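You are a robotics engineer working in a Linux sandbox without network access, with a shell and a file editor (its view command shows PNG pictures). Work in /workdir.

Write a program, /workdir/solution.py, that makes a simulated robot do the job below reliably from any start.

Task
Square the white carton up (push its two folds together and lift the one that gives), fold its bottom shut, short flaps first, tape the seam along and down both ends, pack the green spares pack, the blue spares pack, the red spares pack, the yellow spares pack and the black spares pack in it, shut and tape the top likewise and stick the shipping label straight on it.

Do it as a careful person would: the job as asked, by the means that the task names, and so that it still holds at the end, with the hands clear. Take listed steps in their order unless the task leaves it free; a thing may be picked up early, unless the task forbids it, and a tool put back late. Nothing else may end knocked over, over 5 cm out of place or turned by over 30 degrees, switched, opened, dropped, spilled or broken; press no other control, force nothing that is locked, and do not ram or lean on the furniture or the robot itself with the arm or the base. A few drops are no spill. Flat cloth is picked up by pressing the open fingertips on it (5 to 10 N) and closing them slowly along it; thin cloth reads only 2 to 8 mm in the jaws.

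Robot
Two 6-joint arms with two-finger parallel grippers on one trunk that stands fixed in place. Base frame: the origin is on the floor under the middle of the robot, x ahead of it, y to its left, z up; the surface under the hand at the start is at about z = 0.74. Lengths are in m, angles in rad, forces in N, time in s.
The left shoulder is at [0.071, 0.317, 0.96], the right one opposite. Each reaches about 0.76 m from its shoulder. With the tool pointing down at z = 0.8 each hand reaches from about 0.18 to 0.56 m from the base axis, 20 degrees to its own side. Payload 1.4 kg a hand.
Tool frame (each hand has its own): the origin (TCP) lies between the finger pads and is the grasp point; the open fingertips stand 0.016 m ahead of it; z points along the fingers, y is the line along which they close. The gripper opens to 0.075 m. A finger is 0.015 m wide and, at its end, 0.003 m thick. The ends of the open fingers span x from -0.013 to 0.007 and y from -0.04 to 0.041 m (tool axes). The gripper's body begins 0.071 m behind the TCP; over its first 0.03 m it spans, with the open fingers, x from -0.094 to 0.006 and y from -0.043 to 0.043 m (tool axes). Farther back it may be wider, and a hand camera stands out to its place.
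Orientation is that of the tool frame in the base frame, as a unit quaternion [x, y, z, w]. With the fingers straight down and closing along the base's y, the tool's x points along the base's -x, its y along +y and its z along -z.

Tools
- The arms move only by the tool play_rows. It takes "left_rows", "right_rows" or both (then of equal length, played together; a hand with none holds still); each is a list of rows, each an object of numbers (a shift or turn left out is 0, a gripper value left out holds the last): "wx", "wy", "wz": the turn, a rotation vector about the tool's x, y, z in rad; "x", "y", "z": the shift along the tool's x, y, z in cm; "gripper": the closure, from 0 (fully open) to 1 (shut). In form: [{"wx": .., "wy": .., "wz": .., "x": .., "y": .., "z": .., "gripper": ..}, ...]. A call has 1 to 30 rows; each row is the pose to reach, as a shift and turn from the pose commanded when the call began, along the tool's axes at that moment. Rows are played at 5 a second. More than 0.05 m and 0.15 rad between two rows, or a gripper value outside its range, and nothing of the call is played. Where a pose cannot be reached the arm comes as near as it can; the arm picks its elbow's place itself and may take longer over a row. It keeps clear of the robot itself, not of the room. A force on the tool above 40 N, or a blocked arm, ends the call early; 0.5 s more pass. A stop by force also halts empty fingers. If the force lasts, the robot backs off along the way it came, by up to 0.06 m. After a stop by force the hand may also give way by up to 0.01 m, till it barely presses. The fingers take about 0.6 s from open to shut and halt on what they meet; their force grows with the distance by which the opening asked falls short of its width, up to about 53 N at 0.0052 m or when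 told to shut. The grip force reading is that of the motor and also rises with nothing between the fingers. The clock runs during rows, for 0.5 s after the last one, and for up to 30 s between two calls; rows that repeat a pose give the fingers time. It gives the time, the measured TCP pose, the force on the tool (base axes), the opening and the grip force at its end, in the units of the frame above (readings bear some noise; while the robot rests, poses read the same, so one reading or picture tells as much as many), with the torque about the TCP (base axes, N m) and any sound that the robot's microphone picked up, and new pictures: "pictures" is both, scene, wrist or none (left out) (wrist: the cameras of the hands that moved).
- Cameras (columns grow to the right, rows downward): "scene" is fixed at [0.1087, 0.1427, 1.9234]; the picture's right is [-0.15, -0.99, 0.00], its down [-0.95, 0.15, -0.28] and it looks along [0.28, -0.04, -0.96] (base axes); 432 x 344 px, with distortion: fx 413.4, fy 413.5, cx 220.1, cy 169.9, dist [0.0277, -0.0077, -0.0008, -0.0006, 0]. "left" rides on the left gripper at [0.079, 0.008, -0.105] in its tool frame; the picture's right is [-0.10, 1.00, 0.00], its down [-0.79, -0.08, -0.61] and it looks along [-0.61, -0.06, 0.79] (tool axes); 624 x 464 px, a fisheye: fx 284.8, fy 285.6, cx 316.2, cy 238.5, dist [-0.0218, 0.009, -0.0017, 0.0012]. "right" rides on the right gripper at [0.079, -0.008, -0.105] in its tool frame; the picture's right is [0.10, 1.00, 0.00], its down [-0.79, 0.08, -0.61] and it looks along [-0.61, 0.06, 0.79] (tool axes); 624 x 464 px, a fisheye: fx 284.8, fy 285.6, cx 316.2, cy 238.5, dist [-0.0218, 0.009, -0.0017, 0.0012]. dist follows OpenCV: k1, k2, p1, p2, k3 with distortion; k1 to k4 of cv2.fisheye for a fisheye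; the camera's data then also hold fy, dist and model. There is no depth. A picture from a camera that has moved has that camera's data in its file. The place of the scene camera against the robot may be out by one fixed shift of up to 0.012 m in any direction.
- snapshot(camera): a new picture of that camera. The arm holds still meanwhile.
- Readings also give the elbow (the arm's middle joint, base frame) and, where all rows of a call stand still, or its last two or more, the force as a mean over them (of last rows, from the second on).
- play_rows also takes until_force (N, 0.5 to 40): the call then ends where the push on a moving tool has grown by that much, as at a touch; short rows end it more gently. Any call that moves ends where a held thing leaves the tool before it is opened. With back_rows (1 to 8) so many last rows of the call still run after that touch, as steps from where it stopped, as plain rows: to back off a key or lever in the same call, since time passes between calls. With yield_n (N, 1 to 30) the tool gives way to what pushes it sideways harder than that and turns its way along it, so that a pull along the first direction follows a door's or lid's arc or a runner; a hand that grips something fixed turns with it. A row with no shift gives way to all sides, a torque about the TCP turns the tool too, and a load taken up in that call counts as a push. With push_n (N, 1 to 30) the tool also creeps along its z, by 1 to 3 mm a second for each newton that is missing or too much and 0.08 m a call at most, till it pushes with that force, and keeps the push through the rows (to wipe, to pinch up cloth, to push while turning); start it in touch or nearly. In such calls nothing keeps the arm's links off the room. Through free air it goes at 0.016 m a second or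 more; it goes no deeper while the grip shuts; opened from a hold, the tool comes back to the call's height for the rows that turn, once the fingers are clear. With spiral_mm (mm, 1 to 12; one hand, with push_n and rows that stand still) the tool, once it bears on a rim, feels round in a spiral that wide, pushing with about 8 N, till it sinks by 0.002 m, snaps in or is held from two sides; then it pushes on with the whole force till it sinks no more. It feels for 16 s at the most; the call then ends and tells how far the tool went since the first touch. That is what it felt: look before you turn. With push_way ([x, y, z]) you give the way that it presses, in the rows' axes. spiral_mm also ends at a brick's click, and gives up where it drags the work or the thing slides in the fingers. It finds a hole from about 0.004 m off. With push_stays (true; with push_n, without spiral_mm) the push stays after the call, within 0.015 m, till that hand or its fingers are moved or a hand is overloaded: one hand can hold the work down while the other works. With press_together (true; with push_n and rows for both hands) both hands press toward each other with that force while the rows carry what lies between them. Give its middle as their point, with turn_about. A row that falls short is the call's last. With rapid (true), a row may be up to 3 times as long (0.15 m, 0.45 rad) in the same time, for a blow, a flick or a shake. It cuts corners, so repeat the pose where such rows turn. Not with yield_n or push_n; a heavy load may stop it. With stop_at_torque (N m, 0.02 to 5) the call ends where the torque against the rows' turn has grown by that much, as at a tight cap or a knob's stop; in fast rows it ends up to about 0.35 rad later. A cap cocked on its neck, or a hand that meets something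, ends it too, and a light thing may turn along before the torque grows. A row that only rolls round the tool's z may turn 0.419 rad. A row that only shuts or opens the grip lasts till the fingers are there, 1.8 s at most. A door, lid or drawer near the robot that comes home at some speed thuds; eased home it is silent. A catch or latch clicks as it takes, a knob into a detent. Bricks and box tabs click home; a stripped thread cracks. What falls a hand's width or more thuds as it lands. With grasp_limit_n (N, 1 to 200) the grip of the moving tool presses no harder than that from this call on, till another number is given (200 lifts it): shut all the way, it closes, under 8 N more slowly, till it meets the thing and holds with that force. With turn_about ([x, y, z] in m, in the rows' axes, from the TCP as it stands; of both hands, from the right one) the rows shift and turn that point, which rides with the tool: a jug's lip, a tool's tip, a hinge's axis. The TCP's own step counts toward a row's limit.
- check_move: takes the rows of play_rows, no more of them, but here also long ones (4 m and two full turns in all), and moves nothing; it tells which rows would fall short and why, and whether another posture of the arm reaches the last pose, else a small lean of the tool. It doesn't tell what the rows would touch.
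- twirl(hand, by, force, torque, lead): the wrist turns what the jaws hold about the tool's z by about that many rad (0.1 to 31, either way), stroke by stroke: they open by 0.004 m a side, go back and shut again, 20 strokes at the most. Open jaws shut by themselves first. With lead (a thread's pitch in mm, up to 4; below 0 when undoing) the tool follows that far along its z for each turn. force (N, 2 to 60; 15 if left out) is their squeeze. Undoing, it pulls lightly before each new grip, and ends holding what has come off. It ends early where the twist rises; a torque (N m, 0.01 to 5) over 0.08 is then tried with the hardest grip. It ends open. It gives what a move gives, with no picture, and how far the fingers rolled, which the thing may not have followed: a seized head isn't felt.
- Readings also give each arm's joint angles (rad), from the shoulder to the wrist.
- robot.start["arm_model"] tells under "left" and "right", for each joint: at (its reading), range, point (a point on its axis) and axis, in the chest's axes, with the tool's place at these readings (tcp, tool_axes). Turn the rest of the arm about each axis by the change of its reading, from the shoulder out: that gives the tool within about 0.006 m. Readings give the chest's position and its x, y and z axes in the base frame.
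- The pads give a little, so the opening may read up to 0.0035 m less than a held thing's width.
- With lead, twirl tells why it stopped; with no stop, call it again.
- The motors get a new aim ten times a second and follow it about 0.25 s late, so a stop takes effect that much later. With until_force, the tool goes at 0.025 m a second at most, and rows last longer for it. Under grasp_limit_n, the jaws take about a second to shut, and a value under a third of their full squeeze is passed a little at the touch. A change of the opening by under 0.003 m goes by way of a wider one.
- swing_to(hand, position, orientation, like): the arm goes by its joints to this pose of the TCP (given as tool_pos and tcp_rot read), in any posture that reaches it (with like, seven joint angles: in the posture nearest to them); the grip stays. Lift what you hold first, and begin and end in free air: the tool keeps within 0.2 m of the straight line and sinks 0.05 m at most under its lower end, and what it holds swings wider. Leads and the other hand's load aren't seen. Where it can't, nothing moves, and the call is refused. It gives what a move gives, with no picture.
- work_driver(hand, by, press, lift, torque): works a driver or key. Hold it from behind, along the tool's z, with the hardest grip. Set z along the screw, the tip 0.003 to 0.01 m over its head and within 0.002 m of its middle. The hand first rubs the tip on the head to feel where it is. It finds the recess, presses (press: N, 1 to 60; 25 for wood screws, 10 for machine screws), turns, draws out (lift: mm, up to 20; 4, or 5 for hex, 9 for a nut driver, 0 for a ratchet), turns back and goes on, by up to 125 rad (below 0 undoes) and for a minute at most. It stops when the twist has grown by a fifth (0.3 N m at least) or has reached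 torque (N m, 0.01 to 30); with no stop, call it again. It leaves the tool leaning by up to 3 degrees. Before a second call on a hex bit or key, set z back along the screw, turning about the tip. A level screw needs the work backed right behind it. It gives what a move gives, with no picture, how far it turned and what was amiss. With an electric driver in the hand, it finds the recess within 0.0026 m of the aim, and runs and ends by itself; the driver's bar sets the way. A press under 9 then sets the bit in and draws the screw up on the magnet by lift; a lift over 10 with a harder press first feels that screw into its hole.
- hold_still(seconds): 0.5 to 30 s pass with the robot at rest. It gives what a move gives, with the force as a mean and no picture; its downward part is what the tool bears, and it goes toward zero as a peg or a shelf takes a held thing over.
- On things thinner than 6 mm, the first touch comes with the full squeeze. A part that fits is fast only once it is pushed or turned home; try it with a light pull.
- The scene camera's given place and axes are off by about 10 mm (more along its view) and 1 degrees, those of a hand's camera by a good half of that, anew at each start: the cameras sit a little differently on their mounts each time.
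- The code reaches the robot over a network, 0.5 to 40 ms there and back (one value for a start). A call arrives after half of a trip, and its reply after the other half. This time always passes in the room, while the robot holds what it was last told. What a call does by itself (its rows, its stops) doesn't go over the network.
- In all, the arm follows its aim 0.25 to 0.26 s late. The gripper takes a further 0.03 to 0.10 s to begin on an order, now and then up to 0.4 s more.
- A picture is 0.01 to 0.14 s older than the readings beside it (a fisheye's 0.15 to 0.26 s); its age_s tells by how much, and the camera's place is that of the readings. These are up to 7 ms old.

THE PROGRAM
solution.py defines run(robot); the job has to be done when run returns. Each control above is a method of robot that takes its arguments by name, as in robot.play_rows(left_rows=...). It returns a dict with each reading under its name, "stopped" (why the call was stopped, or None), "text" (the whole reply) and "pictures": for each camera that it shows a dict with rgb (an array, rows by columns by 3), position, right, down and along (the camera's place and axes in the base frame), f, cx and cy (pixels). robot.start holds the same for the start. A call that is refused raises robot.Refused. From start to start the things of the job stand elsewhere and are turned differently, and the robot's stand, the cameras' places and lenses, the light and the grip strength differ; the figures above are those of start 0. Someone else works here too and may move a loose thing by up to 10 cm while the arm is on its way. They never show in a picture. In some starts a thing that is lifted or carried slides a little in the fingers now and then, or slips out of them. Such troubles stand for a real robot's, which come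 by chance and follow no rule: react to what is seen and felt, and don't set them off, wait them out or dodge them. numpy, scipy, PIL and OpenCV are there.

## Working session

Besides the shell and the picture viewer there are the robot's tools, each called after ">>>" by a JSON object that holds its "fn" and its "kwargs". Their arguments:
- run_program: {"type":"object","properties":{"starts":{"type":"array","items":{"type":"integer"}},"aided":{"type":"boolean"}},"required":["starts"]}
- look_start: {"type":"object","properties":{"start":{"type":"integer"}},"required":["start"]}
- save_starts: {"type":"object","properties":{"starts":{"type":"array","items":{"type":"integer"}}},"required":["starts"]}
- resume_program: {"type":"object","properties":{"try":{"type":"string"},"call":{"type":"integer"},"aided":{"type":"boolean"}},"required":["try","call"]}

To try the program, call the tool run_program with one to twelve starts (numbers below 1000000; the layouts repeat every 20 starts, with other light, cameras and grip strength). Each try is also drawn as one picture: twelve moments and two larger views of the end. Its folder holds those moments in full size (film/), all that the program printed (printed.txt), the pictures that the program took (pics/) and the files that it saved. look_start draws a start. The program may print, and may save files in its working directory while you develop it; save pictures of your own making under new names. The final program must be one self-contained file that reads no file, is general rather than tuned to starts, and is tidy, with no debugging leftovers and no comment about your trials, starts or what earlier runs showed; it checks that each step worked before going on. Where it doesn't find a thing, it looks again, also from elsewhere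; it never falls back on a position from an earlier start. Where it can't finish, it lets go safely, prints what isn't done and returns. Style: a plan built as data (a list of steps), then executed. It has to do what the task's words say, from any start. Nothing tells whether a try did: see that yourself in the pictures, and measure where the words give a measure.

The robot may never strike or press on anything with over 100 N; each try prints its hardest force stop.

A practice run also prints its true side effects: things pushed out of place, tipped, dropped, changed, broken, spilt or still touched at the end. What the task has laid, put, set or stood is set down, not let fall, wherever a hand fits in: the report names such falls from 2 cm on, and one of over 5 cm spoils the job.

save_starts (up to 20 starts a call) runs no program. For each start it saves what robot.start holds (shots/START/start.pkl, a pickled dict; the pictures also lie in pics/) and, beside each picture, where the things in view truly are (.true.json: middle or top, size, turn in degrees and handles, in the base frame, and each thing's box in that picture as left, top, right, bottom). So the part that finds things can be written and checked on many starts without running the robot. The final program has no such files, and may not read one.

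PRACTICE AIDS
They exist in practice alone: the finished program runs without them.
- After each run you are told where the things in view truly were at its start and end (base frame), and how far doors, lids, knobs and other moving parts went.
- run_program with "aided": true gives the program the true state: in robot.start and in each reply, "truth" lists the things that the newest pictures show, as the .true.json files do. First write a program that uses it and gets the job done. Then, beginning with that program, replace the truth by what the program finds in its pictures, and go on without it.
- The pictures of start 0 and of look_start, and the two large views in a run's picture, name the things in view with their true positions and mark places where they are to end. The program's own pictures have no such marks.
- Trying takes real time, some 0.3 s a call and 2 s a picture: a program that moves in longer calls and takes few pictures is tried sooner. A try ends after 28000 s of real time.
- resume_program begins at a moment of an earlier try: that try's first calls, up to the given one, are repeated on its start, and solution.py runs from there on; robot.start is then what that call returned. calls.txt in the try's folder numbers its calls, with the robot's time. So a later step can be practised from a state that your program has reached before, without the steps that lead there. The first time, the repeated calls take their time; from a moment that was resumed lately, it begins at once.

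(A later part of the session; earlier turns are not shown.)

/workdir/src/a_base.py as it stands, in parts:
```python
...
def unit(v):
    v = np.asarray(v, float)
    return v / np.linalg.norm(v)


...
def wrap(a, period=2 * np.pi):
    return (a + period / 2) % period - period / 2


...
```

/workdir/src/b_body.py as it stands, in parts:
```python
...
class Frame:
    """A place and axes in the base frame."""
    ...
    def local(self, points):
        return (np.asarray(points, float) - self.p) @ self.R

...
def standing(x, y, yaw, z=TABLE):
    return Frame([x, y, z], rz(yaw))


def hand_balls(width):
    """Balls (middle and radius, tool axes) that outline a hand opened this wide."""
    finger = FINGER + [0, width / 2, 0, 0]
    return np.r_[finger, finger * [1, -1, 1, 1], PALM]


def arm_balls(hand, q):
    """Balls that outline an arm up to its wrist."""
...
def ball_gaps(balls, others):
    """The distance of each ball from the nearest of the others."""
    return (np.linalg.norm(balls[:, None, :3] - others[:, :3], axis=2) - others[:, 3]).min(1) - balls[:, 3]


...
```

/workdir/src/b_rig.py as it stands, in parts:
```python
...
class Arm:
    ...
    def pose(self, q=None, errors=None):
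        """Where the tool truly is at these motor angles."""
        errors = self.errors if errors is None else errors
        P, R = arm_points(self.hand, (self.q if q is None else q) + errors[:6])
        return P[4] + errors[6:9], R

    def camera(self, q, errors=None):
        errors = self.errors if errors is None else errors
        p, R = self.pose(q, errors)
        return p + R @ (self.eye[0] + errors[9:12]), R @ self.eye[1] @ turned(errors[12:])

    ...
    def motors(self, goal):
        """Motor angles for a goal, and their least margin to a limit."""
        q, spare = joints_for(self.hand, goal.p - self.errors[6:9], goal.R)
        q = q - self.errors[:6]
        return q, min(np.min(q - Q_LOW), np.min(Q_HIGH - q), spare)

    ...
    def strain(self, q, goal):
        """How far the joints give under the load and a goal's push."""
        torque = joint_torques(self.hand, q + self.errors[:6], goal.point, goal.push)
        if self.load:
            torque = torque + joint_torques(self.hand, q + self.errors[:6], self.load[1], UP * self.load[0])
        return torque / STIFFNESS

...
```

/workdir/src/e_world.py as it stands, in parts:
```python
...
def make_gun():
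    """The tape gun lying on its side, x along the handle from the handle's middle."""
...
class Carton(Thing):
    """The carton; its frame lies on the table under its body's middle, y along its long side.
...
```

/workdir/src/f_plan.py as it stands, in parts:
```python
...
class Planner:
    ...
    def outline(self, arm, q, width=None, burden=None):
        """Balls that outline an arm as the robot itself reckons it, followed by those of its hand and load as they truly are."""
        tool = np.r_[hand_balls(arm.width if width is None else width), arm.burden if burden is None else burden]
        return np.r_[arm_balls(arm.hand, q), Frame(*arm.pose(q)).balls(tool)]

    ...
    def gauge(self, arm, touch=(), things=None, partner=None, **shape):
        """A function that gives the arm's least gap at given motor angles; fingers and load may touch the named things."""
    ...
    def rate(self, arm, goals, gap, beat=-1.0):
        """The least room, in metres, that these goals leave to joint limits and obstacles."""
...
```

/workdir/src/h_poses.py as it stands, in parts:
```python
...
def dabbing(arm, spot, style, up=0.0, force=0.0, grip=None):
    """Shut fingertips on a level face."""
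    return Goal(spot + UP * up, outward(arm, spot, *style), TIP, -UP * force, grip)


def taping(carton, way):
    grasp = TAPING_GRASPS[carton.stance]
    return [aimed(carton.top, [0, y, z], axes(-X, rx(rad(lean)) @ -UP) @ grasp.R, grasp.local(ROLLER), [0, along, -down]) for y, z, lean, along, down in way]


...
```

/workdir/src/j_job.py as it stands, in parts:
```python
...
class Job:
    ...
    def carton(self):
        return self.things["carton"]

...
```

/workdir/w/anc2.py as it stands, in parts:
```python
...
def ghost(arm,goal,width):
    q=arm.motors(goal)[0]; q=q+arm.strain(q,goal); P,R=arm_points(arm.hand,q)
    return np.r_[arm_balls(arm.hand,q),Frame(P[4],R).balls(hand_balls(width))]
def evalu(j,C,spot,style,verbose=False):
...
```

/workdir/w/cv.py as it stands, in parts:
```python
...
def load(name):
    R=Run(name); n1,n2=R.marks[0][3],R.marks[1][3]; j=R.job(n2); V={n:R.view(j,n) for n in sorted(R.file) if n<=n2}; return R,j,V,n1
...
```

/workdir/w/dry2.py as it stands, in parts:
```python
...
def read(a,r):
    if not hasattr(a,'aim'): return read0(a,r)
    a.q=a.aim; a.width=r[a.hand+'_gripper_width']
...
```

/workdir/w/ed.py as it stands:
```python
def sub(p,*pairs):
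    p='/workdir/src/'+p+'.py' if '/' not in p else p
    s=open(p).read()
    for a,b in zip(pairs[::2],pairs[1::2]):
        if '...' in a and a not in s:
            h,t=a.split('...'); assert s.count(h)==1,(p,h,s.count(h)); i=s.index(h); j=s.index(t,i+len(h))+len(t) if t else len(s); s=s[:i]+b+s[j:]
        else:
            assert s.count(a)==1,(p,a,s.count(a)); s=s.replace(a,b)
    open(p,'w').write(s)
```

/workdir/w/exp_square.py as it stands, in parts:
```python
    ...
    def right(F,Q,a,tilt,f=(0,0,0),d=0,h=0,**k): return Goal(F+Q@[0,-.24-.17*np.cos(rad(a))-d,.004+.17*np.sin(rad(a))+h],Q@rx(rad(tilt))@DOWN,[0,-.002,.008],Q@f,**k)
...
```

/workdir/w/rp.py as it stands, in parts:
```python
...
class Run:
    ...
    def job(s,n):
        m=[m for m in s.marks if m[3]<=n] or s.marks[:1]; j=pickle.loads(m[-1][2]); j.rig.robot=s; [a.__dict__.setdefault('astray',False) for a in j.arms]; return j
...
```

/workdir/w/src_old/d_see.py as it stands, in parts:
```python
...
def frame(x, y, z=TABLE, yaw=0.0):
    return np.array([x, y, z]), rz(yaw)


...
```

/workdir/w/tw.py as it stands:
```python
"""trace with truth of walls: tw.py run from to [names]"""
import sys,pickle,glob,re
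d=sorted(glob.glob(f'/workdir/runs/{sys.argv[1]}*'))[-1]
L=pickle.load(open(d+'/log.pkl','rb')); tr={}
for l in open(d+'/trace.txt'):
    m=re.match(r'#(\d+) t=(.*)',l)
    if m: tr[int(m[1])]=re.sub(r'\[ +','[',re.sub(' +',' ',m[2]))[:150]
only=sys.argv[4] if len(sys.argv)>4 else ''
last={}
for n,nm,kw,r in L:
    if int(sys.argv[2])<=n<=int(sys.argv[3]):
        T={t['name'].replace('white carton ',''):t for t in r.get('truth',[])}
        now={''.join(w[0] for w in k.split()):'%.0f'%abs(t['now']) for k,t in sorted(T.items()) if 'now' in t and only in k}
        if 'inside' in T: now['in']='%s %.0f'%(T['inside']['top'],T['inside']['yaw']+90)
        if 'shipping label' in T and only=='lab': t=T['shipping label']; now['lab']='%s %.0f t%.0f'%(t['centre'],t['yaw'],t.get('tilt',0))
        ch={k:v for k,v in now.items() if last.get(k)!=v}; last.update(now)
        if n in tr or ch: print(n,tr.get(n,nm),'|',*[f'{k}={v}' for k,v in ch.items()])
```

```bash
cd /workdir; cat src/g_eyes.py src/m_label.py
```

```text
from d_see import *
from f_plan import *

USUAL_ERRORS = np.r_[0.006, 0.01, 0.012, 0.06, 0.025, 0.04, [0.02] * 3, [0.006] * 3, [0.01] * 3]
TIP_CORNERS = np.array([[0.0058, side * 0.039, 0.0155] for side in (-1, 1)])
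WIDE, CLOSE = (40, 28, 18, 10, 6, 4), (12, 7, 4)
MISFIT = 0.025


class Eyes:
    """Looks with the hands' cameras and keeps the places of the things up to date."""

    def __init__(self, planner):
        self.planner, self.rig, self.things = planner, planner.rig, planner.things
        self.table_colours = {}

    def view(self, arm):
        """A new picture by this hand, once it has come to rest, with the robot masked out."""
        self.rig.settle()
        picture = self.rig.robot.snapshot(camera=arm.hand)["pictures"][arm.hand]
        if arm not in self.table_colours:
            self.table_colours[arm] = table_colour(Camera(picture, *arm.camera(arm.q)))
        view = View(arm, picture, self.table_colours[arm])
        own, other = (self.planner.outline(each, each.q) for each in (arm, self.rig.other(arm)))
        view.hide_balls(np.r_[own[:7], other])
        view.hide(corners_of(TRUNK[0]))
        fingers = np.split(own[FINGERS], 2)
        for part in (*fingers, np.r_[fingers[0][-3:], fingers[1][-3:], own[FINGERS.stop:][:6]]):
            view.hide((part[:, None, :3] + (part[:, None, 3:] + 0.002) * block(2)).reshape(-1, 3))
        return view

    def look(self, arms, target, distance=0.32, slope=55, swing=0, spread=0.0):
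        """Views of a point, or of one beside it for each hand, from about this far, this steeply and this much from the hand's own side."""
        changes = sorted(product((0, 1, 2, -1), (0, 1, -1, 2), (0, 1, -1, 2, -2), (0, 2, -2)), key=np.linalg.norm)
        options = [(distance + 0.04 * d, slope + 10 * s, swing + 20 * w, 20 * r) for d, s, w, r in changes]
        goals, partner = {}, () if len(arms) == 2 else None
        for arm in arms:
            aim = lambda *option: [self.planner.viewpoint(arm, target + Y * arm.side * spread, *option)]
            goals[arm] = aim(*self.planner.choose(arm, "look", options, aim, partner=partner))[0]
            partner = self.planner.posed(arm, goals[arm])
        self.planner.go(goals)
        return [self.view(arm) for arm in arms]

    def fingertips(self, views):
        """The pixels of a hand's open fingertips: the ends of what stays dark in all of its views."""
        light = np.max([view.log[..., 1] for view in views], axis=0)
        tips = []
        for u, v in views[0].pixels(Frame(*views[0].arm.pose(views[0].q))(TIP_CORNERS)).astype(int) - 35:
            rows, columns = np.nonzero(cv2.resize(light[v:v + 70, u:u + 70], None, fx=4, fy=4, interpolation=cv2.INTER_CUBIC) < -0.45)
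            if not len(rows):
                raise Trouble("a fingertip does not show in its hand's pictures")
            tips.append([u + (columns[rows < rows.min() + 6].mean() - 1.5) / 4, v + (rows.min() - 1.5) / 4])
        return np.array(tips)

    def calibrate(self, views, things, reaches):
        """Find how each arm's readings and camera are off, from varied views of the same things."""
        own = {arm: [view for view in views if view.arm is arm] for arm in self.rig.arms}
        tips = {arm: self.fingertips(own[arm]) for arm in own}
        middles = {arm: arm_base(arm.hand) + [0.3, 0, -0.15] for arm in own}

        def place_cameras(errors):
            doubts = []
            for arm, arm_errors in zip(own, np.split(errors, 2)):
                arm.errors = arm_errors
                for view in own[arm]:
                    view.p, view.R = arm.camera(view.q)
                doubts += [arm.errors / USUAL_ERRORS, (view.pixels(Frame(*arm.pose(view.q))(TIP_CORNERS)) - tips[arm]).ravel() / 0.6,
                           (arm.pose(joints_for(arm.hand, middles[arm], DOWN)[0])[0] - middles[arm]) / 0.002]
            return np.concatenate(doubts)

        matches = fit(views, things, reaches, np.concatenate([arm.errors for arm in own]), place_cameras)
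        for arm in own:
            arm.goal = Goal(*arm.pose(arm.aim))
        return matches

    def spot(self, thing, views, low, high, yaws=None):
        """Place a thing where the views show it within an area; gives how well they do, or 0."""
        match, frame = search(views, thing.pattern, low, high, rad(thing.yaws if yaws is None else yaws))
        seen = thing.moved(frame)
        edges = match >= 0.48 and (fit(views, [seen], CLOSE)[0] if thing.outlines else 8)
        if edges < 8:
            return 0
        thing.frame = seen.frame
        return match * edges

    def find(self, arm, name):
        """Look for a thing, whichever way up, round its last place, from one side after another; gives the views that show it."""
        thing, last = self.things[name], self.things[name].frame
        for distance, slope, swing, within in ((0.28, 65, 0, 0.13), (0.38, 60, 40, 0.25), (0.4, 55, -30, 0.4)):
            views = self.look([arm], last(thing.centre), distance, slope, swing)
            scores = {guise: self.spot(guise, views, last.p[:2] - within, last.p[:2] + within) for guise in overturned(name) or [thing]}
            if max(scores.values()) > 9:
                vars(thing).update(vars(max(scores, key=scores.get)))
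                return views
        raise Trouble(f"the {name} is not to be seen")

    def find_inside(self, arm, colour, levels):
        """A pack as it lies in the open carton, on one of these levels, placed in the carton's axes; None if it is not there."""
        carton = self.things["carton"].frame
        for swing in (None, 0, 60):
            views = [self.view(arm)] if swing is None else self.look([arm], carton.p, 0.38, 80, swing)
            found = []
            for pack, level in product(overturned(colour), levels):
                pattern = [*pack.pattern[:2], ("not " + colour, pack.size[2], patch(*pack.size[:2] / 2 + 0.012, rim=0.006))]
                found.append((*search(views, [(look, height + level, points) for look, height, points in pattern],
                                      carton.p[:2] - [0.07, 0.11], carton.p[:2] + [0.07, 0.11], rad(range(0, 180, 10))), pack, level))
            match, frame, pack, level = max(found, key=lambda each: each[0])
            if match > 0.55:
                pack.frame = Frame(carton.local(frame.p) + UP * level, carton.R.T @ frame.R)
                return pack

    def confirm(self, arm, name):
        """See from where the hand is that a thing is still there, and exactly where."""
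        thing = self.things[name]
        if not self.spot(thing, [self.view(arm)], thing.frame.p[:2] - 0.015, thing.frame.p[:2] + 0.015, np.degrees(thing.frame.yaw) + np.arange(-12, 13, 4)):
            self.find(arm, name)
            raise Trouble(f"the {name} was not where it had been")

    def misfit(self, views, carton, slack=0.0):
        """How much of the views contradicts a supposed carton: table seen in it, and card seen beside it."""
        filled = [corners_of(box, 0.012 + slack) for name, thing in {**self.things, "carton": carton}.items() if name != "table" for box in thing.boxes()]
        table_top = self.things["table"].frame(block([*(TABLE_SIZE - [0.14, 0.1]), 0], [*TABLE_SIZE / 2, 0]))
        body = carton.frame(carton.solids[0] - slack * np.sign(carton.solids[0] - carton.centre) * [1, 1, 0])
        wrong, area = 0, 2000
        for view in views:
            inside = view.within(body) & view.clear
            if carton.raised():
                inside &= ~view.cover(np.vstack(carton.raised()))
            beside = view.cover(table_top) & view.cover(carton.frame(resting((0.5, 0.7, 0.3)))) & ~view.cover(*filled) & view.clear
            tableness = view.maps["table"].astype(int) - view.maps["wall"]
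            amiss = inside & (tableness > 100) | beside & (tableness < -150)
            wrong += np.sum(cv2.erode(amiss, np.ones((5, 5))))
            area += np.sum(inside)
        return wrong / area

    def match_carton(self, views, carton, shift):
        """How many points of a carton's outline match the views once it is fitted to them from beside its place, and that fit."""
        carton = carton.but(frame=carton.frame.then([*shift, 0]))
        matches = fit(views, [carton], WIDE)[0]
        return matches * (self.misfit(views, carton) < MISFIT), carton

    def find_carton(self, arms=None, others=()):
        """Look at the carton from one side after another, till it is found as supposed or as one of the others; gives the views."""
        supposed = self.things["carton"]
        for distance, slope, swing in ((0.42, 55, 20), (0.46, 60, 45), (0.46, 65, -10)):
            views = self.look(arms or self.rig.arms, supposed.frame(supposed.centre * [1, 1, 0]), distance, slope, swing, 0.05)
            for shift in sorted(product((0, -0.08, 0.08), repeat=2), key=np.linalg.norm):
                matches, carton = max((self.match_carton(views, carton, shift) for carton in (supposed, *others)),
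                                      key=lambda match: match[0] * (1.3 if match[1].stance == supposed.stance else 1))
                if matches >= 20 * len(views):
                    self.things["carton"] = carton
                    return views
        raise Trouble(f"the carton is not to be seen as it should be ({supposed.stance})")

    def confirm_carton(self, *arms):
        """See from where the hands are that the carton is still there."""
        if self.misfit([self.view(arm) for arm in arms], self.things["carton"], 0.006) > MISFIT:
            raise Trouble("the carton was not where it had been")

    def taped(self, views):
        """The least share of the seam, and of a stretch down either end, that the views show covered with tape."""
        top, shares = self.things["carton"].top, []
        stretches = [(UP, grid([-0.006, 0.006], np.linspace(-0.115, 0.115, 47), SKIN))]
        stretches += [(way, grid([-0.006, 0.006], -np.linspace(0.008, 0.04, 9), way[1] * (HALF_LENGTH + SKIN))[..., [0, 2, 1]]) for way in (Y, -Y)]
        for normal, points in stretches:
            seen = np.array([view.shows("tape", top(points)) for view in views if (top.local(view.p) - points[0, 0]) @ normal > 0.03])
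            seen = seen[np.isfinite(seen)]
            shares.append(np.mean(seen > 0.4) if len(seen) else 0)
        return min(shares)

    def label_slant(self, views):
        """The angle, in degrees, between the carton's edges and the lines of print on its top."""
        points = grid(np.arange(-0.08, 0.08, 0.001), np.arange(-0.11, 0.11, 0.001), SKIN)
        angles, sharpness, area = np.arange(-45, 45.0), 0, 0
        for view in views:
            light, clear = (view.sample(self.things["carton"].top(points), image) for image in (view.log[..., 0].copy(), view.clear))
            ink = points[(cv2.morphologyEx(light, cv2.MORPH_BLACKHAT, np.ones((11, 11))) > 0.18) & (clear > 0)]
            lines = [np.histogram(ink @ rz(rad(angle))[:, 1], np.arange(-0.1505, 0.15, 0.002))[0] for angle in angles]
            sharpness, area = sharpness + np.sum(np.diff(lines) ** 2, axis=1), max(area, len(ink))
        if area < 400:
            raise Trouble("the label does not show on the carton")
        return angles[np.argmax(sharpness)]
from l_carton import *


def check_label_held(job):
    if job.right.width < 0.0001:
        raise Trouble("the label is not in the right hand")


def lay_label(job):
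    """Peel the label off its feeder and lay it lengthwise on the near half of the top, its free end first."""
    left, right = job.arms
    job.rest(left)
    knack, gun = label_knack(job.things["feeder"]), job.things["gun"]
    rooms = [job.layout.try_knack(knack, job.carton, {**job.things, "gun": gun.moved(frame)})[0] for frame in (gun.frame, job.gun_home)]
    if rooms[0] < min(rooms[1], knack.enough) - 0.002:
        return_gun(job)
    job.eyes.find(right, "feeder")
    tilt, *hold = job.layout.style(knack)
    offered = offered_label(job.things["feeder"])
    before, *pinch = label_pinching(offered, tilt, *hold)
    job.go({right: before})
    job.move({right: pinch}, speed=0.03, rest=3)
    job.move({right: label_holding(offered, LABEL_PEEL, tilt, *hold)}, speed=0.03)
    check_label_held(job)
    right.burden = np.c_[Frame(right.goal.p, right.goal.R).local(right.goal.spot + DANGLING_LABEL @ offered.R.T), np.full(len(DANGLING_LABEL), 0.02)]
    job.go({right: label_holding(label_place(job.carton.top), LABEL_LAY, LABEL_TILT, *hold)[0]}, speed=0.15)
    job.eyes.find_carton([left])
    check_label_held(job)
    place = label_place(job.carton.top)
    job.move({right: label_holding(place, LABEL_LAY, LABEL_TILT, *hold)}, speed=0.04)
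    right.burden = NOTHING
    pin = lambda *style: [dabbing(left, place(X * 0.025), style, up, grip=1) for up in (0.04, 0)]
    over, on = pin(*job.planner.choose(left, "pin the label", DAB_STYLES, pin, touch=["carton"], width=0))
    job.go({left: over})
    job.move({left: [on, on.but(push=-6 * UP)]}, speed=0.05)
    job.move({right: label_holding(place, [(0, 0.005)], LABEL_TILT, *hold, 0.011)}, rest=2)
    job.move({right: label_holding(place, [(-0.04, 0.007)], LABEL_TILT, *hold, 0.011)}, speed=0.02)
    job.move({right: right.goal.but(UP * 0.05)})
    job.move({left: [on, over]}, speed=0.05)
    job.eyes.label_slant(locate(job))


def press_label(job):
    """Press the label down all over."""
    left = job.left
    if job.retrying:
        locate(job)
    top, dab = job.carton.top, ((0.02, 0), (0, 0), (0, 10), (0, 10), (0, 0), (0.02, 0))
    job.go({left: label_pressing(left, top, 0.045, 0.04)})
    job.move({left: [label_pressing(left, top, along, *key) for along in np.linspace(0.045, -0.045, 6) for key in dab]}, speed=0.06)
    if abs(job.eyes.label_slant(locate(job))) > 8:
        print("Not done: the shipping label is stuck on, but not straight.")
```

```bash
cd /workdir; cat > w/e1.py <<'E'
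from ed import sub
sub('f_plan','''    def outline(self, arm, q, width=None, burden=None):...[FINGERS.start:]]
''','''    def outline(self, arm, q, strain=0.0, width=None, burden=None):
        """Balls that outline an arm, its hand and its load, and last the palm where the robot itself reckons it to be."""
        tool = np.r_[hand_balls(arm.width if width is None else width), arm.burden if burden is None else burden]
        limbs, palm = arm_balls(arm.hand, q + strain)
        return np.r_[limbs, Frame(*arm.pose(q)).balls(tool), palm]

    def posed(self, arm, goal=None, **shape):
        goal = goal or arm.goal
        q = arm.motors(goal)[0]
        return self.outline(arm, q, arm.strain(q, goal), **shape)
''','''        def gap(q):
            balls = self.outline(arm, q, **shape)
''','''        def gap(q, strain=0.0):
            whole = self.outline(arm, q, strain, **shape)
            balls = whole[:-len(PALM)]
''','ball_gaps(balls, partner).min()) if','ball_gaps(whole, partner).min()) if',
'''        for q in angles:
            least = min(least, gap(q))''','''        for q, goal in zip(angles, goals):
            least = min(least, gap(q, arm.strain(q, goal) if goal.push.any() else 0.0))''')
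sub('b_body','''"""Balls that outline an arm up to its wrist."""
    (shoulder, elbow, wrist, knuckle, _), _ =''','''"""Balls that outline an arm up to its wrist, and balls for its palm with the room that the robot leaves round the camera."""
    (shoulder, elbow, wrist, knuckle, tcp), R =''',
'''    return np.c_[middles, [0.055, 0.038, 0.038, 0.038, 0.06, 0.043, 0.041, 0.041, 0.041, 0.041, 0.033, 0.033]]''',
'''    palm = Frame(tcp, R).balls(PALM)
    palm[-1, 3] += 0.012
    return np.c_[middles, [0.055, 0.038, 0.038, 0.038, 0.06, 0.043, 0.041, 0.041, 0.041, 0.041, 0.033, 0.033]], palm''')
E
cd w; python e1.py; cat > anc6.py <<'E'
exec(open('anc2.py').read().split("def evalu")[0])
cases=[]
for r,n in (('092_start50',305),('092_start53',240),('092_start59',215),('092_start48',260),('092_start48',520),('092_start49',230),('092_start54',260),('092_start55',200),('092_start56',250),('092_start52',510)):
    R=Run(r); j=R.job(n); C=j.carton; j.right.load=(3.8,TAPING_GRASPS[C.stance].local(make_gun().centre))
    goals=taping(C,TAPE_ON[-1:]+TAPE_DOWN[::2]+TAPE_DOWN[3:4])
    j.G=np.vstack([ghost(j.right,g,.022) for g in goals]); j.Tt=np.vstack([j.planner.posed(j.right,g,**TAPE[C.stance].shape) for g in goals])
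    j.gap=j.planner.gauge(j.left,['carton'],{**j.things,'carton':Carton(C.frame,C.stance,shut=90)},j.Tt,width=0,burden=NOTHING); cases.append(j)
def keys(j,x):
    s=j.carton.top([x[0],x[1],SKIN]); k=dabbing(j.left,s,x[2:],0,12); return [dabbing(j.left,s,x[2:],0.03),k,k.but(push=[0,4.2,-12])]
def room(j,x): return j.planner.rate(j.left,keys(j,x),j.gap)
def pure(j,x):
    o=1
    for k in keys(j,x): g=ghost(j.left,k,0); g[43,3]+=.012; o=min(o,ball_gaps(g,j.G).min())
    return o
def one(i):
    j=cases[i]; res=de(lambda x:-room(j,x),[(-.07,-.03),(-.1,.1),(-10,75),(-50,50),(-150,60)],maxiter=25,popsize=8,seed=1,polish=False)
    return j.carton.frame.p[:2].round(3),np.degrees(j.carton.frame.yaw).round(),res.x.round(3),round(-res.fun,3),round(pure(j,res.x),3)
if __name__=='__main__':
    from multiprocessing import Pool
    np.set_printoptions(suppress=True)
    for r in Pool(2).imap(one,range(len(cases))): print(*r)
E
export OMP_NUM_THREADS=1; time python anc6.py; nproc
```

```text
1Traceback (most recent call last):
  File "/workdir/w/anc6.py", line 6, in <module>
    j.G=np.vstack([ghost(j.right,g,.022) for g in goals]); j.Tt=np.vstack([j.planner.posed(j.right,g,**TAPE[C.stance].shape) for g in goals])
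                   ~~~~~^^^^^^^^^^^^^^^^
  File "<string>", line 5, in ghost
    res = self.concatenate(tuple(objs), axis=axis)
ValueError: all the input arrays must have same number of dimensions, but the array at index 0 has 3 dimension(s) and the array at index 1 has 2 dimension(s)

real	0m0.403s
user	0m0.349s
sys	0m0.048s
```

```bash
cd /workdir/w; sed -i 's/arm_balls(arm.hand,q),Frame/arm_balls(arm.hand,q)[0],Frame/' anc2.py; export OMP_NUM_THREADS=1; time python anc6.py
```

```text
[ 0.473 -0.018] 12.0 [ -0.07    0.024  30.778  29.297 -55.583] 0.016 0.016
[ 0.454 -0.057] 5.0 [ -0.07    0.014  28.439  10.944 -43.791] 0.017 0.017
[ 0.472 -0.018] 10.0 [ -0.067   0.074  25.306  34.357 -47.077] 0.017 0.017
[ 0.475 -0.021] 10.0 [ -0.069   0.05   26.643  28.509 -54.172] 0.015 0.016
[ 0.489 -0.098] -1.0 [ -0.061   0.033  24.716   3.555 -14.223] 0.018 0.018
[ 0.476 -0.021] 9.0 [ -0.061   0.021  28.981  21.889 -62.764] 0.018 0.018
[ 0.476 -0.021] 12.0 [ -0.068   0.079  26.81   35.998 -55.861] 0.011 0.011
[ 0.473 -0.022] 10.0 [ -0.067   0.03   29.055  24.309 -54.293] 0.018 0.018
[ 0.474 -0.02 ] 11.0 [ -0.068   0.031  30.135  24.631 -54.648] 0.018 0.018
[ 0.484 -0.095] -2.0 [ -0.055   0.009  22.33  -10.669 -23.392] 0.022 0.024
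real	0m26.938s
user	0m40.616s
sys	0m10.817s
```

```bash
cd /workdir/w; cat > anc7.py <<'E'
exec(open('anc6.py').read().split("def one")[0])
opts=list(product((-.06,),(0.0,.02,.04),(22,26,30,34),(0,10,20,30),(-20,-40,-60)))
T=np.array([[room(j,x) for j in cases] for x in opts])
for k in range(len(cases)): i=T[:,k].argmax(); print(opts[i],(T[i]*1000).round().astype(int))
E
export OMP_NUM_THREADS=1; time python anc7.py; python tw.py 092_start55 197 340 | cut -c1-150 | grep -v "search\|fit " | head -75
```

```text
(-0.06, 0.04, 34, 30, -20) [ 11 -12   6   6 -35   6  -2   7   9 -42]
(-0.06, 0.02, 26, 20, -60) [ -2  14   5   1  -6   7 -15   2  -2 -19]
(-0.06, 0.02, 34, 20, -20) [  7   2  13  10 -23  15  -5  12   8 -36]
(-0.06, 0.02, 34, 20, -20) [  7   2  13  10 -23  15  -5  12   8 -36]
(-0.06, 0.02, 26, 0, -20) [-23  -7 -13 -17  16 -14 -36 -20 -23   8]
(-0.06, 0.02, 30, 20, -60) [  7   9   8   9 -13  15  -3  12  11 -31]
(-0.06, 0.04, 34, 30, -40) [ 10 -11   6   6 -30   5   6   8   8 -48]
(-0.06, 0.02, 34, 20, -20) [  7   2  13  10 -23  15  -5  12   8 -36]
(-0.06, 0.02, 34, 20, -40) [  7   3   8   9 -19  15   0  10  14 -39]
(-0.06, 0.02, 22, 0, -20) [-38 -24 -27 -34   7 -30 -51 -37 -40  11]
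197 380 hold_seam:232 L e[-5 4 -7] F[-1 0 26] w74.9 m0.36 R e[3 -3 -2] F[0 -1 -2] w0.0 m0.39  | bbf=90 bw=92 fbf=90 lbf=90 ltf=0 lw=88 rbf=90 rw=88 in
198 382 tape_seam:271 R e[-1 1 0] F[-1 0 0] w0.0 m0.35  |
202 391 take:58 R e[-2 0 0] F[3 0 0] w47.5 m0.53  |
205 393 take:60 R e[-3 -1 0] F[0 0 2] w47.5 m0.53  |
206 394 take:61 R e[-1 0 0] F[-3 -1 5] w21.8 m0.53  |
207 395 take:65 R e[2 1 0] F[0 -1 -7] w21.8 m0.53  |
208 402 tape_seam:277 R e[-1 0 -1] F[-1 0 -2] w21.8 m0.33  |
209 404 roll:257 R e[-3 6 0] F[-1 -7 -4] w21.8 m0.30 L e[-6 0 -6] F[-1 5 26] w74.9 m0.36  |
210 play_rows | in=[0.481, -0.018, 0.921] 8
211 413 roll:257 R e[41 -94 0] F[3 -20 16] w25.2 m0.51 L e[-9 18 -8] F[0 4 28] w74.9 m0.36  | in=[0.483, 0.004, 0.921] 11
212 415 tape_seam:280 L e[-1 1 -2] F[5 -2 2] w75.0 m0.31 snap  | in=[0.463, 0.189, 0.921] 10
214 421 stand_by:251 L e[-3 0 -1] F[1 0 0] w0.0 m0.90  |
215 play_rows | in=[0.461, 0.209, 0.921] 10
216 429 tape_seam:282 R e[-4 15 -22] F[-2 -8 -3] w21.8 m0.58  | in=[0.46, 0.22, 0.921] 10
217 435 tape_seam:283 L e[-3 2 -2] F[4 -4 1] w0.0 m0.78  |
218 437 tape_seam:284 L e[-21 18 -24] F[0 -1 2] w0.0 m0.89  | rtf=0
219 play_rows | in=[0.456, 0.253, 0.921] 10
220 446 roll:257 R e[-3 -12 13] F[-3 -9 0] w21.8 m0.27 L e[-26 25 -28] F[1 -2 0] w0.0 m0.89  | in=[0.456, 0.289, 0.921] 12
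221 447 tape_seam:286 L e[0 1 -1] F[1 -1 -3] w0.0 m0.78  | in=[0.456, 0.29, 0.921] 12
222 451 stand_by:251 L e[-1 -1 0] F[-1 0 0] w0.0 m0.65  |
223 454 tape_seam:288 R e[2 -1 7] F[-3 -8 -5] w21.8 m0.36  | in=[0.448, 0.352, 0.921] 11
224 play_rows | in=[0.444, 0.362, 0.921] 9
225 462 put:77 R e[-7 -3 1] F[-1 0 -3] w21.8 m0.53  |
226 463 put:78 R e[-5 -7 1] F[0 1 1] w21.8 m0.53  |
227 464 put:80 R e[-1 -4 0] F[1 0 2] w46.8 m0.53  |
228 465 put:81 R e[6 -2 0] F[0 -1 -2] w46.8 m0.53  |
229 play_rows | in=[0.446, 0.276, 0.921] 8
230 472 locate:102 L e[0 2 5] F[1 2 3] w0.0 m0.24 R e[-3 1 -1] F[-2 1 2] w46.8 m0.33  | in=[0.434, 0.17, 0.921] 12
234 475 locate:102 L e[2 0 0] F[-2 -2 -1] w0.0 m0.39 R e[-1 0 3] F[0 -1 -2] w46.8 m0.18  | in=[0.433, 0.17, 0.921] 12
238 play_rows | ftf=2
240 487 locate:102 L e[0 1 -1] F[0 -3 0] w0.0 m0.31 R e[0 0 -1] F[0 2 1] w46.8 m0.38  |
244 493 rest:32 L e[1 2 1] F[0 0 -1] w0.0 m0.15 R e[0 -1 0] F[-3 1 -2] w46.8 m0.18  |
246 498 locate:102 L e[-2 0 -1] F[0 0 2] w0.0 m0.24 R e[-2 1 -2] F[0 0 2] w46.8 m0.33  | in=[0.436, 0.166, 0.921] 13
250 501 locate:102 L e[1 0 1] F[-4 -1 1] w0.0 m0.39 R e[0 0 3] F[1 0 -1] w46.8 m0.18  |
254 play_rows | ftf=1
256 512 locate:102 L e[1 1 -1] F[-1 -4 1] w0.0 m0.31 R e[0 -1 -1] F[0 3 0] w46.8 m0.38  |
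260 519 rest:32 L e[2 1 1] F[-1 0 -2] w0.0 m0.15 R e[3 -1 0] F[-2 0 -2] w46.8 m0.18  |
261 play_rows | in=[0.437, 0.165, 0.921] 13
262 524 locate:102 L e[-1 0 -2] F[0 0 2] w0.0 m0.24 R e[-1 0 -1] F[-1 1 1] w46.8 m0.33  | in=[0.438, 0.164, 0.921] 13
266 527 locate:102 L e[1 0 1] F[-3 -2 0] w0.0 m0.39 R e[-1 -1 4] F[1 0 0] w46.8 m0.18  |
272 538 locate:102 L e[1 2 -2] F[-1 -3 0] w0.0 m0.31 R e[1 -3 -2] F[1 0 -2] w46.8 m0.38  |
278 552 locate:102 L e[0 -2 -3] F[-1 2 1] w0.0 m0.30 R e[1 -1 -1] F[-2 1 1] w46.8 m0.19  |
282 554 locate:102 L e[-1 -2 -1] F[0 3 0] w0.0 m0.20 R e[2 1 -1] F[1 0 -2] w46.8 m0.34  |
286 557 clamp:87 L e[2 -2 1] F[-2 -1 0] w59.5 m0.56 R e[0 4 3] F[-4 -2 0] w59.8 m0.23  |
290 560 clamp:89 L e[-1 -1 -2] F[-2 9 -1] w59.5 m0.46 R e[0 3 0] F[-3 -13 0] w59.8 m0.16  | in=[0.438, 0.16, 0.921] 15
291 565 slide:138 L e[3 -13 7] F[-8 18 -2] w59.5 m0.00 R e[1 -5 -6] F[7 -14 -1] w59.8 m0.51  | in=[0.47, -0.027, 0.922] 12
292 567 unclamp:94 L e[3 -4 1] F[4 -2 0] w59.5 m0.07 R e[0 2 3] F[-4 1 0] w59.8 m0.58  | in=[0.468, -0.019, 0.921] 12
293 568 locate:102 L e[2 -3 -4] F[0 0 1] w59.5 m0.28 R e[0 2 -2] F[2 -2 -2] w59.8 m0.35  |
298 577 hold_seam:230 L e[0 1 -1] F[0 1 1] w74.5 m0.38  |
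299 580 hold_seam:231 L e[-6 8 0] F[-1 1 24] w74.4 m0.40  | in=[0.47, -0.018, 0.921] 12
300 581 hold_seam:232 L e[-7 10 -7] F[-3 2 28] w74.4 m0.40 R e[2 -1 -1] F[0 0 -1] w59.8 m0.35  | in=[0.471, -0.018, 0.921] 12
301 582 tape_seam:271 R e[-2 0 0] F[0 0 1] w59.8 m0.23  |
305 590 take:58 R e[-2 0 -1] F[0 0 -2] w46.8 m0.53  |
308 593 take:60 R e[-3 -1 0] F[0 0 2] w46.8 m0.54  |
309 594 take:61 R e[-1 0 -1] F[-3 0 6] w21.8 m0.54  |
310 595 take:65 R e[2 -1 0] F[0 0 -7] w21.8 m0.54  |
311 602 tape_seam:277 R e[-1 -1 -1] F[0 -1 -1] w21.8 m0.34  |
312 604 roll:257 R e[-3 5 0] F[4 -6 -6] w21.8 m0.31 L e[-8 7 -7] F[-3 6 27] w74.4 m0.40  | in=[0.472, -0.018, 0.921] 12
314 613 roll:257 R e[3 -2 2] F[1 -1 4] w21.8 m0.52 L e[-7 9 -7] F[-1 2 28] w74.4 m0.40 rip, rip  |
315 615 tape_seam:280 L e[-1 2 -2] F[4 0 1] w74.5 m0.39  |
317 621 stand_by:251 L e[-2 -1 -2] F[2 -1 0] w0.0 m0.66  |
318 play_rows | in=[0.47, -0.018, 0.921] 12
319 629 tape_seam:282 R e[4 14 2] F[-1 -5 5] w21.8 m0.70  |
320 633 tape_seam:283 L e[-1 0 4] F[0 0 1] w0.0 m0.78  | in=[0.47, -0.019, 0.921] 12
321 635 tape_seam:284 L e[0 5 -2] F[-3 2 21] w0.0 m0.89  | ftf=5 in=[0.476, -0.017, 0.921] 12
322 play_rows | ftf=6 in=[0.478, -0.019, 0.921] 12
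323 644 roll:257 R e[-2 2 3] F[-2 -7 -2] w21.8 m0.57 L e[1 3 -2] F[-3 4 22] w0.0 m0.89  |
324 645 tape_seam:286 L e[-1 -3 -2] F[0 0 -2] w0.0 m0.78  | in=[0.47, -0.019, 0.921] 12
325 650 stand_by:251 L e[-2 1 -2] F[5 1 1] w0.0 m0.65  | ftf=0
326 653 tape_seam:288 R e[2 4 7] F[-3 -7 -4] w21.8 m0.59 snap  |
327 play_rows | btf=1
328 661 put:77 R e[-8 1 1] F[-1 -1 -2] w21.8 m0.54  |
329 662 put:78 R e[-4 0 0] F[0 0 -2] w21.8 m0.54  |
330 663 put:80 R e[-1 0 -1] F[-2 0 1] w46.8 m0.54  |
331 664 put:81 R e[5 1 -1] F[0 0 -1] w46.8 m0.54  |
real	0m8.892s
user	0m7.218s
sys	0m1.646s
```

```bash
cd /workdir/w; python inh.py 092_start55 right "red tape gun" 200 226; python inh.py 092_start55 right "red tape gun" 305 328; python - <<'E'
import pickle
log=pickle.load(open('/workdir/runs/092_start55/log.pkl','rb'))
for n,name,kw,r in log:
    if n in (209,210,211,212,312,313,314,322,323): print(n,len(kw.get('right_rows',[])),r.get('heard'),r['right_contact_force'],r['right_torque'],r['right_gripper_width'],r['right_tool_pos'],[ (t['name'],t.get('centre'),t.get('handles')) for t in r.get('truth',[]) if 'gun' in t['name']])
E
cat inh.py; ls ../runs/092_start55/film
```

```text
201 388.3 [0.339, -0.299, 0.769] -80.0 0 [   1. -107.   46.] [ -5. -21.  85.] 0
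202 390.6 [0.339, -0.299, 0.769] -80.0 0 [ 61. -18.  61.] [-31.   1.  78.] 0
203 391.6 [0.339, -0.299, 0.769] -80.0 0 [ 60. -16.  62.] [-32.   1.  78.] 0
205 393.4 [0.339, -0.299, 0.769] -80.0 0 [ 48. -18. -13.] [-44.  -2.   3.] 0
206 394.3 [0.339, -0.299, 0.769] -80.0 1 [ 49. -16. -13.] [-44.   1.   3.] 60
207 395.4 [0.34, -0.298, 0.804] -80.0 1 [ 48. -15. -12.] [-44.   2.   3.] 60
208 401.7 [0.497, -0.261, 0.996] 91.0 91 [ 42. -14. -17.] [-51.   3.  -4.] 60
209 403.6 [0.495, -0.239, 0.988] 94.0 91 [ 42. -20. -17.] [-51.  -1.  -3.] 60
210 410.1 [0.488, -0.206, 1.074] 54.0 93 [ 38. -22. -16.] [-54.  -4.  -3.] 60
211 412.7 [0.484, -0.189, 1.071] 42.0 97 [ 25. -32. -13.] [-65.  -1.  -0.] 60
212 415.4 [0.473, -0.124, 0.992] 107.0 85 [ 42. -17. -14.] [-51.   1.  -3.] 60
213 419.9 [0.473, -0.124, 0.991] 107.0 85 [ 43. -17. -14.] [-50.   1.  -3.] 60
215 427.4 [0.453, 0.122, 1.056] -80.0 91 [ 47. -15. -15.] [-45.   3.  -3.] 60
216 429.1 [0.45, 0.163, 1.036] -80.0 91 [ 48. -14. -14.] [-44.   4.  -1.] 60
217 435.1 [0.449, 0.163, 1.036] -80.0 91 [ 47. -14. -15.] [-45.   4.  -2.] 60
219 443.3 [0.446, 0.175, 1.018] -87.0 90 [ 46. -12. -16.] [-47.   6.  -4.] 60
220 446.1 [0.446, 0.194, 0.999] -82.0 93 [ 50. -15. -14.] [-43.   4.  -1.] 59
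221 447.4 [0.446, 0.195, 0.999] -82.0 93 [ 49. -14. -14.] [-43.   3.  -1.] 60
222 451.4 [0.446, 0.195, 0.999] -82.0 93 [ 49. -15. -14.] [-44.   4.  -1.] 60
223 454.3 [0.445, 0.203, 1.04] -71.0 94 [ 49. -15. -15.] [-43.   3.  -3.] 60
224 461.1 [0.349, -0.293, 0.845] -80.0 2 [ 45. -16. -10.] [-48.   1.   3.] 60
225 462.1 [0.331, -0.298, 0.802] -80.0 2 [ 45. -16. -10.] [-47.   1.   4.] 60
226 463.4 [0.335, -0.303, 0.77] -80.0 0 [ 46. -16. -11.] [-46.   1.   2.] 61
305 589.8 [0.336, -0.303, 0.769] -80.0 0 [ 65. -18.  60.] [-28.  -1.  76.] 0
306 590.8 [0.336, -0.303, 0.769] -80.0 0 [ 64. -16.  60.] [-29.  -2.  77.] 0
308 592.6 [0.336, -0.303, 0.769] -80.0 0 [ 50. -19. -13.] [-43.  -3.   3.] 0
309 593.5 [0.336, -0.303, 0.769] -80.0 0 [ 50. -17. -14.] [-42.   1.   2.] 60
310 594.6 [0.335, -0.304, 0.804] -80.0 1 [ 50. -15. -12.] [-43.   1.   3.] 61
311 601.6 [0.51, -0.26, 0.994] 94.0 91 [ 45. -14. -18.] [-48.   4.  -4.] 60
312 603.5 [0.506, -0.238, 0.986] 96.0 91 [ 44. -20. -17.] [-48.  -1.  -4.] 60
313 610.0 [0.491, -0.168, 1.066] 89.0 93 [ 42. -15. -17.] [-50.   2.  -4.] 60
314 612.6 [0.478, -0.11, 1.033] 97.0 92 [ 43. -13. -18.] [-50.   3.  -4.] 60
315 615.3 [0.479, -0.109, 1.033] 97.0 92 [ 43. -13. -17.] [-50.   4.  -4.] 60
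316 620.0 [0.479, -0.109, 1.032] 97.0 92 [ 44. -13. -17.] [-49.   3.  -4.] 60
318 627.2 [0.433, 0.12, 1.079] -73.0 93 [ 46. -15. -18.] [-45.   3.  -4.] 60
319 628.9 [0.425, 0.162, 1.052] -74.0 93 [ 48. -15. -18.] [-45.   3.  -3.] 60
320 633.1 [0.424, 0.162, 1.052] -75.0 92 [ 47. -15. -18.] [-45.   4.  -3.] 60
321 634.8 [0.424, 0.162, 1.051] -75.0 92 [ 46. -15. -19.] [-46.   4.  -4.] 60
322 641.4 [0.417, 0.189, 1.017] -77.0 91 [ 47. -11. -21.] [-46.   6.  -6.] 60
323 644.1 [0.418, 0.194, 0.989] -79.0 91 [ 53. -12. -18.] [-39.   4.  -2.] 60
324 645.4 [0.419, 0.194, 0.989] -79.0 91 [ 53. -13. -17.] [-39.   4.  -2.] 60
325 650.2 [0.419, 0.194, 0.989] -79.0 91 [ 53. -13. -17.] [-39.   5.  -2.] 60
326 653.2 [0.417, 0.202, 1.034] -73.0 92 [ 54. -14. -18.] [-39.   3.  -3.] 60
327 659.9 [0.335, -0.298, 0.828] -81.0 0 [ 49. -16. -13.] [-43.   0.   4.] 60
328 660.6 [0.326, -0.301, 0.805] -81.0 0 [ 49. -15. -14.] [-43.   1.   3.] 60
209 7 None [-1.0, -7.4, -3.7] [-1.15, 0.02, 0.03] 0.0218 [0.5042, -0.2303, 1.0355] [('red tape gun', [0.495, -0.239, 0.988], [[0.495, -0.246, 1.083]])]
210 30 rip, rip, rip [-2.1, -11.6, 8.9] [-1.06, 0.31, 0.2] 0.0218 [0.4959, -0.1875, 1.116] [('red tape gun', [0.488, -0.206, 1.074], [[0.482, -0.196, 1.168]])]
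211 10 None [2.7, -20.1, 16.2] [-2.64, -0.44, -0.05] 0.0252 [0.4921, -0.1661, 1.106] [('red tape gun', [0.484, -0.189, 1.071], [[0.474, -0.182, 1.166]])]
212 0 snap [-0.9, -0.9, -3.5] [-0.02, -0.12, -0.03] 0.0218 [0.4866, -0.1244, 1.0378] [('red tape gun', [0.473, -0.124, 0.992], [[0.483, -0.143, 1.085]])]
312 7 None [4.4, -6.5, -5.5] [-1.13, -0.12, 0.0] 0.0218 [0.5141, -0.2296, 1.0361] [('red tape gun', [0.506, -0.238, 0.986], [[0.505, -0.245, 1.081]])]
313 30 rip, rip, rip, rip [-1.6, -3.1, 4.5] [0.5, 0.29, 0.05] 0.0218 [0.4986, -0.1624, 1.1123] [('red tape gun', [0.491, -0.168, 1.066], [[0.487, -0.175, 1.16]])]
314 10 rip, rip [0.7, -1.2, 4.1] [0.72, 0.28, 0.06] 0.0218 [0.49, -0.1204, 1.0783] [('red tape gun', [0.478, -0.11, 1.033], [[0.482, -0.145, 1.121]])]
322 30 rip [-3.5, 3.9, -1.9] [1.11, 0.23, -0.08] 0.0218 [0.4201, 0.2367, 1.0375] [('red tape gun', [0.417, 0.189, 1.017], [[0.399, 0.272, 1.059]])]
323 11 None [-2.4, -6.9, -2.4] [0.34, 0.04, 0.02] 0.0218 [0.4167, 0.2461, 1.0121] [('red tape gun', [0.418, 0.194, 0.989], [[0.402, 0.277, 1.032]])]
"""a thing's true place, in a hand's read axes: inh.py run hand name from to"""
import sys; sys.path[:0]=['/workdir/src']
from dev2 import *
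d=sorted(glob.glob(f'/workdir/runs/{sys.argv[1]}*'))[-1]; h,k=sys.argv[2:4]; k={'gun':'red tape gun'}.get(k,k); last=None
for n,nm,kw,r in pickle.load(open(d+'/log.pkl','rb')):
    if 'left_tool_pos' not in r or not int(sys.argv[4])<=n<=int(sys.argv[5]): continue
    class R: start=r; Refused=None
    t=Spy(R).T.get(k); H=Frame(r[h+'_tool_pos'],Rot.from_quat(r[h+'_tcp_rot']).as_matrix())
    if t:
        o=(str(t['centre']),t['yaw'],t.get('tilt'),str((H.local(t['centre'])*1000).round()),str((H.local(t['handles'][0])*1000).round()) if 'handles' in t else '',round(r[h+'_finger_force']))
        if o!=last: print(n,r['clock'],*o)
        last=o
00_0s.png
01_29s.png
02_53s.png
03_88s.png
04_135s.png
05_171s.png
06_219s.png
07_274s.png
08_343s.png
09_451s.png
10_557s.png
11_673s.png
```

```bash
cd /workdir/w; cat > rol.py <<'E'
"""true roller place in the true carton's top axes during taping"""
from rp import *
for d in sorted(sum((glob.glob(f'/workdir/runs/{a}*') for a in sys.argv[1:]),[])):
    log=pickle.load(open(d+'/log.pkl','rb')); T={}; o=''; last=0
    for n,nm,kw,r in log:
        if 'left_tool_pos' not in r: continue
        class R: start=r; Refused=None
        t=Spy(R).T; T.update(t); g=t.get('red tape gun')
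        if g and g.get('tilt',0)>75 and 'right_rows' in kw and 'inside' in T and 'handles' in g:
            I=T['inside']; top=standing(*I['top'][:2],rad(wrap(I['yaw']+90,180)),0.926 if I['top'][2]>.85 else .843)
            h,c=top.local(g['handles'][0]),top.local(g['centre']); v=unit(c-h); a=np.arctan2(v[1],-v[2])+rad(10.4)
            p=h+.232*np.array([v[0],np.sin(a),-np.cos(a)])+.03*np.array([0,np.cos(a),np.sin(a)])
            o+=('\n  ' if n-last>12 else '')+f' {n}:({p[0]*1e3:.0f} {p[1]*1e3:.0f} {p[2]*1e3:.0f}|{np.degrees(a):.0f}){"r"*(r.get("heard") or "").count("rip")}{"S"*(r.get("heard") or "").count("snap")}'; last=n
    print(d[-11:],o)
E
python rol.py 092 090_start43
```

```text
090_start43 
   227:(-9 -172 -57|9) 228:(-8 -140 -60|13) 229:(-5 -64 16|15)rrrr 230:(-1 26 15|31)rr 234:(7 90 19|-43)rrr 235:(9 94 18|-61) 238:(-5 136 -26|-55)rr 239:(-5 139 -54|-55)r 242:(4 240 -36|-15)S
   431:(-1 -171 -59|10) 432:(-2 -142 -62|14)r 433:(3 -63 15|15)rrrrrS 434:(8 26 14|32)rr 437:(15 90 17|-43)rrr 438:(16 92 18|-61) 441:(8 134 -29|-54)rr 442:(8 141 -56|-53)rrS 445:(15 239 -37|-16)S
092_start48 
   240:(-9 -171 -58|10) 241:(-7 -139 -59|15) 242:(-6 -65 17|15)rrrr 243:(-0 22 15|31)rr 246:(4 86 19|-43)rrr 247:(4 90 20|-62) 250:(-9 136 -27|-54)rr 251:(-8 139 -56|-54)r 254:(3 237 -35|-16)S
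   494:(2 -168 -56|10) 495:(1 -141 -60|13)r 496:(3 -63 15|15)rrrrS 497:(4 23 14|32)rr 500:(8 87 18|-43)rrr 501:(8 95 17|-61) 504:(4 135 -21|-55)rr 505:(2 140 -52|-54)rrS 508:(8 236 -35|-16)S
092_start49 
   232:(-7 -165 -55|10) 233:(-9 -141 -57|14) 234:(-8 -63 16|15)rrrr 235:(-6 25 16|32)rr 238:(4 92 19|-42)rrr 239:(5 96 19|-61) 242:(-14 134 -29|-55)rr 243:(-12 142 -56|-53)r 246:(5 243 -33|-15)S
   463:(12 -160 -52|12) 464:(15 -140 -55|14)r 465:(11 -54 15|17)rrrrS 466:(9 33 14|33)rr 470:(15 96 18|-42)rrr 471:(12 94 18|-61) 474:(3 134 -31|-54)rr 475:(5 141 -59|-53)rrS 478:(7 244 -40|-15)S
092_start50 
   310:(-13 -174 -66|9) 311:(-13 -144 -67|13) 312:(-7 -62 16|16)rrr 313:(-4 28 15|33)rr 317:(6 91 19|-43)rrr 318:(6 91 18|-63)
092_start51 
092_start52 
   303:(-11 -175 -63|9) 304:(-10 -141 -65|14) 305:(-6 -66 16|15)rrrr 306:(-7 26 16|33)rr 309:(2 87 19|-44)rrr 310:(1 89 18|-63) 313:(-10 133 -33|-53)rr 314:(-11 138 -65|-53)r 317:(-6 235 -43|-16)S
092_start53 
   244:(-4 -176 -62|9) 245:(-3 -143 -66|14) 246:(2 -61 17|16)rrrr 247:(5 25 16|33)rr 250:(13 88 19|-43)rrr 251:(13 90 20|-63) 254:(-2 134 -31|-54)rr 255:(-1 133 -50|-54)r 260:(-10 133 -46|-59) 265:(-10 137 -54|-58)
092_start54 
   269:(-11 -175 -63|9) 270:(-9 -141 -63|14) 271:(-2 -68 17|14)rrrr 272:(-2 22 15|32)rr 276:(6 83 20|-44)rrr 277:(6 87 19|-62) 280:(-6 133 -28|-54)rr 281:(-4 139 -60|-53)r 284:(5 233 -40|-16)S
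   499:(0 -175 -63|9) 500:(1 -142 -64|14)r 501:(7 -64 14|15)rrrrrrS 502:(7 26 15|32)rr 505:(10 87 18|-44)rrr 506:(9 91 17|-61) 509:(0 134 -29|-55)rr 510:(1 139 -58|-54)rrS 513:(6 237 -39|-16)S
092_start55 
   208:(-14 -173 -59|10) 209:(-15 -140 -60|15) 210:(-13 -131 13|4)rrr 211:(-24 -130 12|5) 215:(-24 -140 -6|-41) 216:(-21 -144 -6|-57) 219:(-39 -176 -14|-62) 220:(-40 -183 -40|-58) 223:(-29 -142 -32|-17)
   311:(-10 -177 -61|9) 312:(-9 -142 -62|14) 313:(-5 -71 16|14)rrrr 314:(-8 22 14|32)rr 318:(0 82 19|-43)rrr 319:(1 87 18|-61) 322:(-16 133 -30|-53)r 323:(-17 139 -59|-53) 326:(-4 237 -38|-15)S
092_start56 
   253:(-11 -172 -66|9) 254:(-5 -172 -57|9) 255:(-6 -140 -60|14) 256:(-3 -67 16|14)rrrr 257:(1 22 14|31)rr 261:(5 85 19|-45)rrr 262:(6 89 20|-63) 265:(-12 135 -27|-55)rr 266:(-12 140 -56|-54)r 269:(2 236 -38|-16)S
   512:(2 -169 -58|10) 513:(3 -140 -59|13)r 514:(5 -62 15|15)rrrrS 515:(4 22 13|31)rr 518:(11 88 18|-44)rrr 519:(12 94 17|-61) 522:(2 134 -25|-55)rr 523:(2 141 -55|-54)rrS 526:(8 241 -35|-16)S
092_start59 
   219:(-10 -174 -61|10) 220:(-10 -141 -62|15) 221:(-11 -63 17|16)rrrr 222:(-5 25 14|32)rr 225:(1 88 19|-44)rrr 226:(0 91 19|-62) 232:(-8 43 20|-81)r
```

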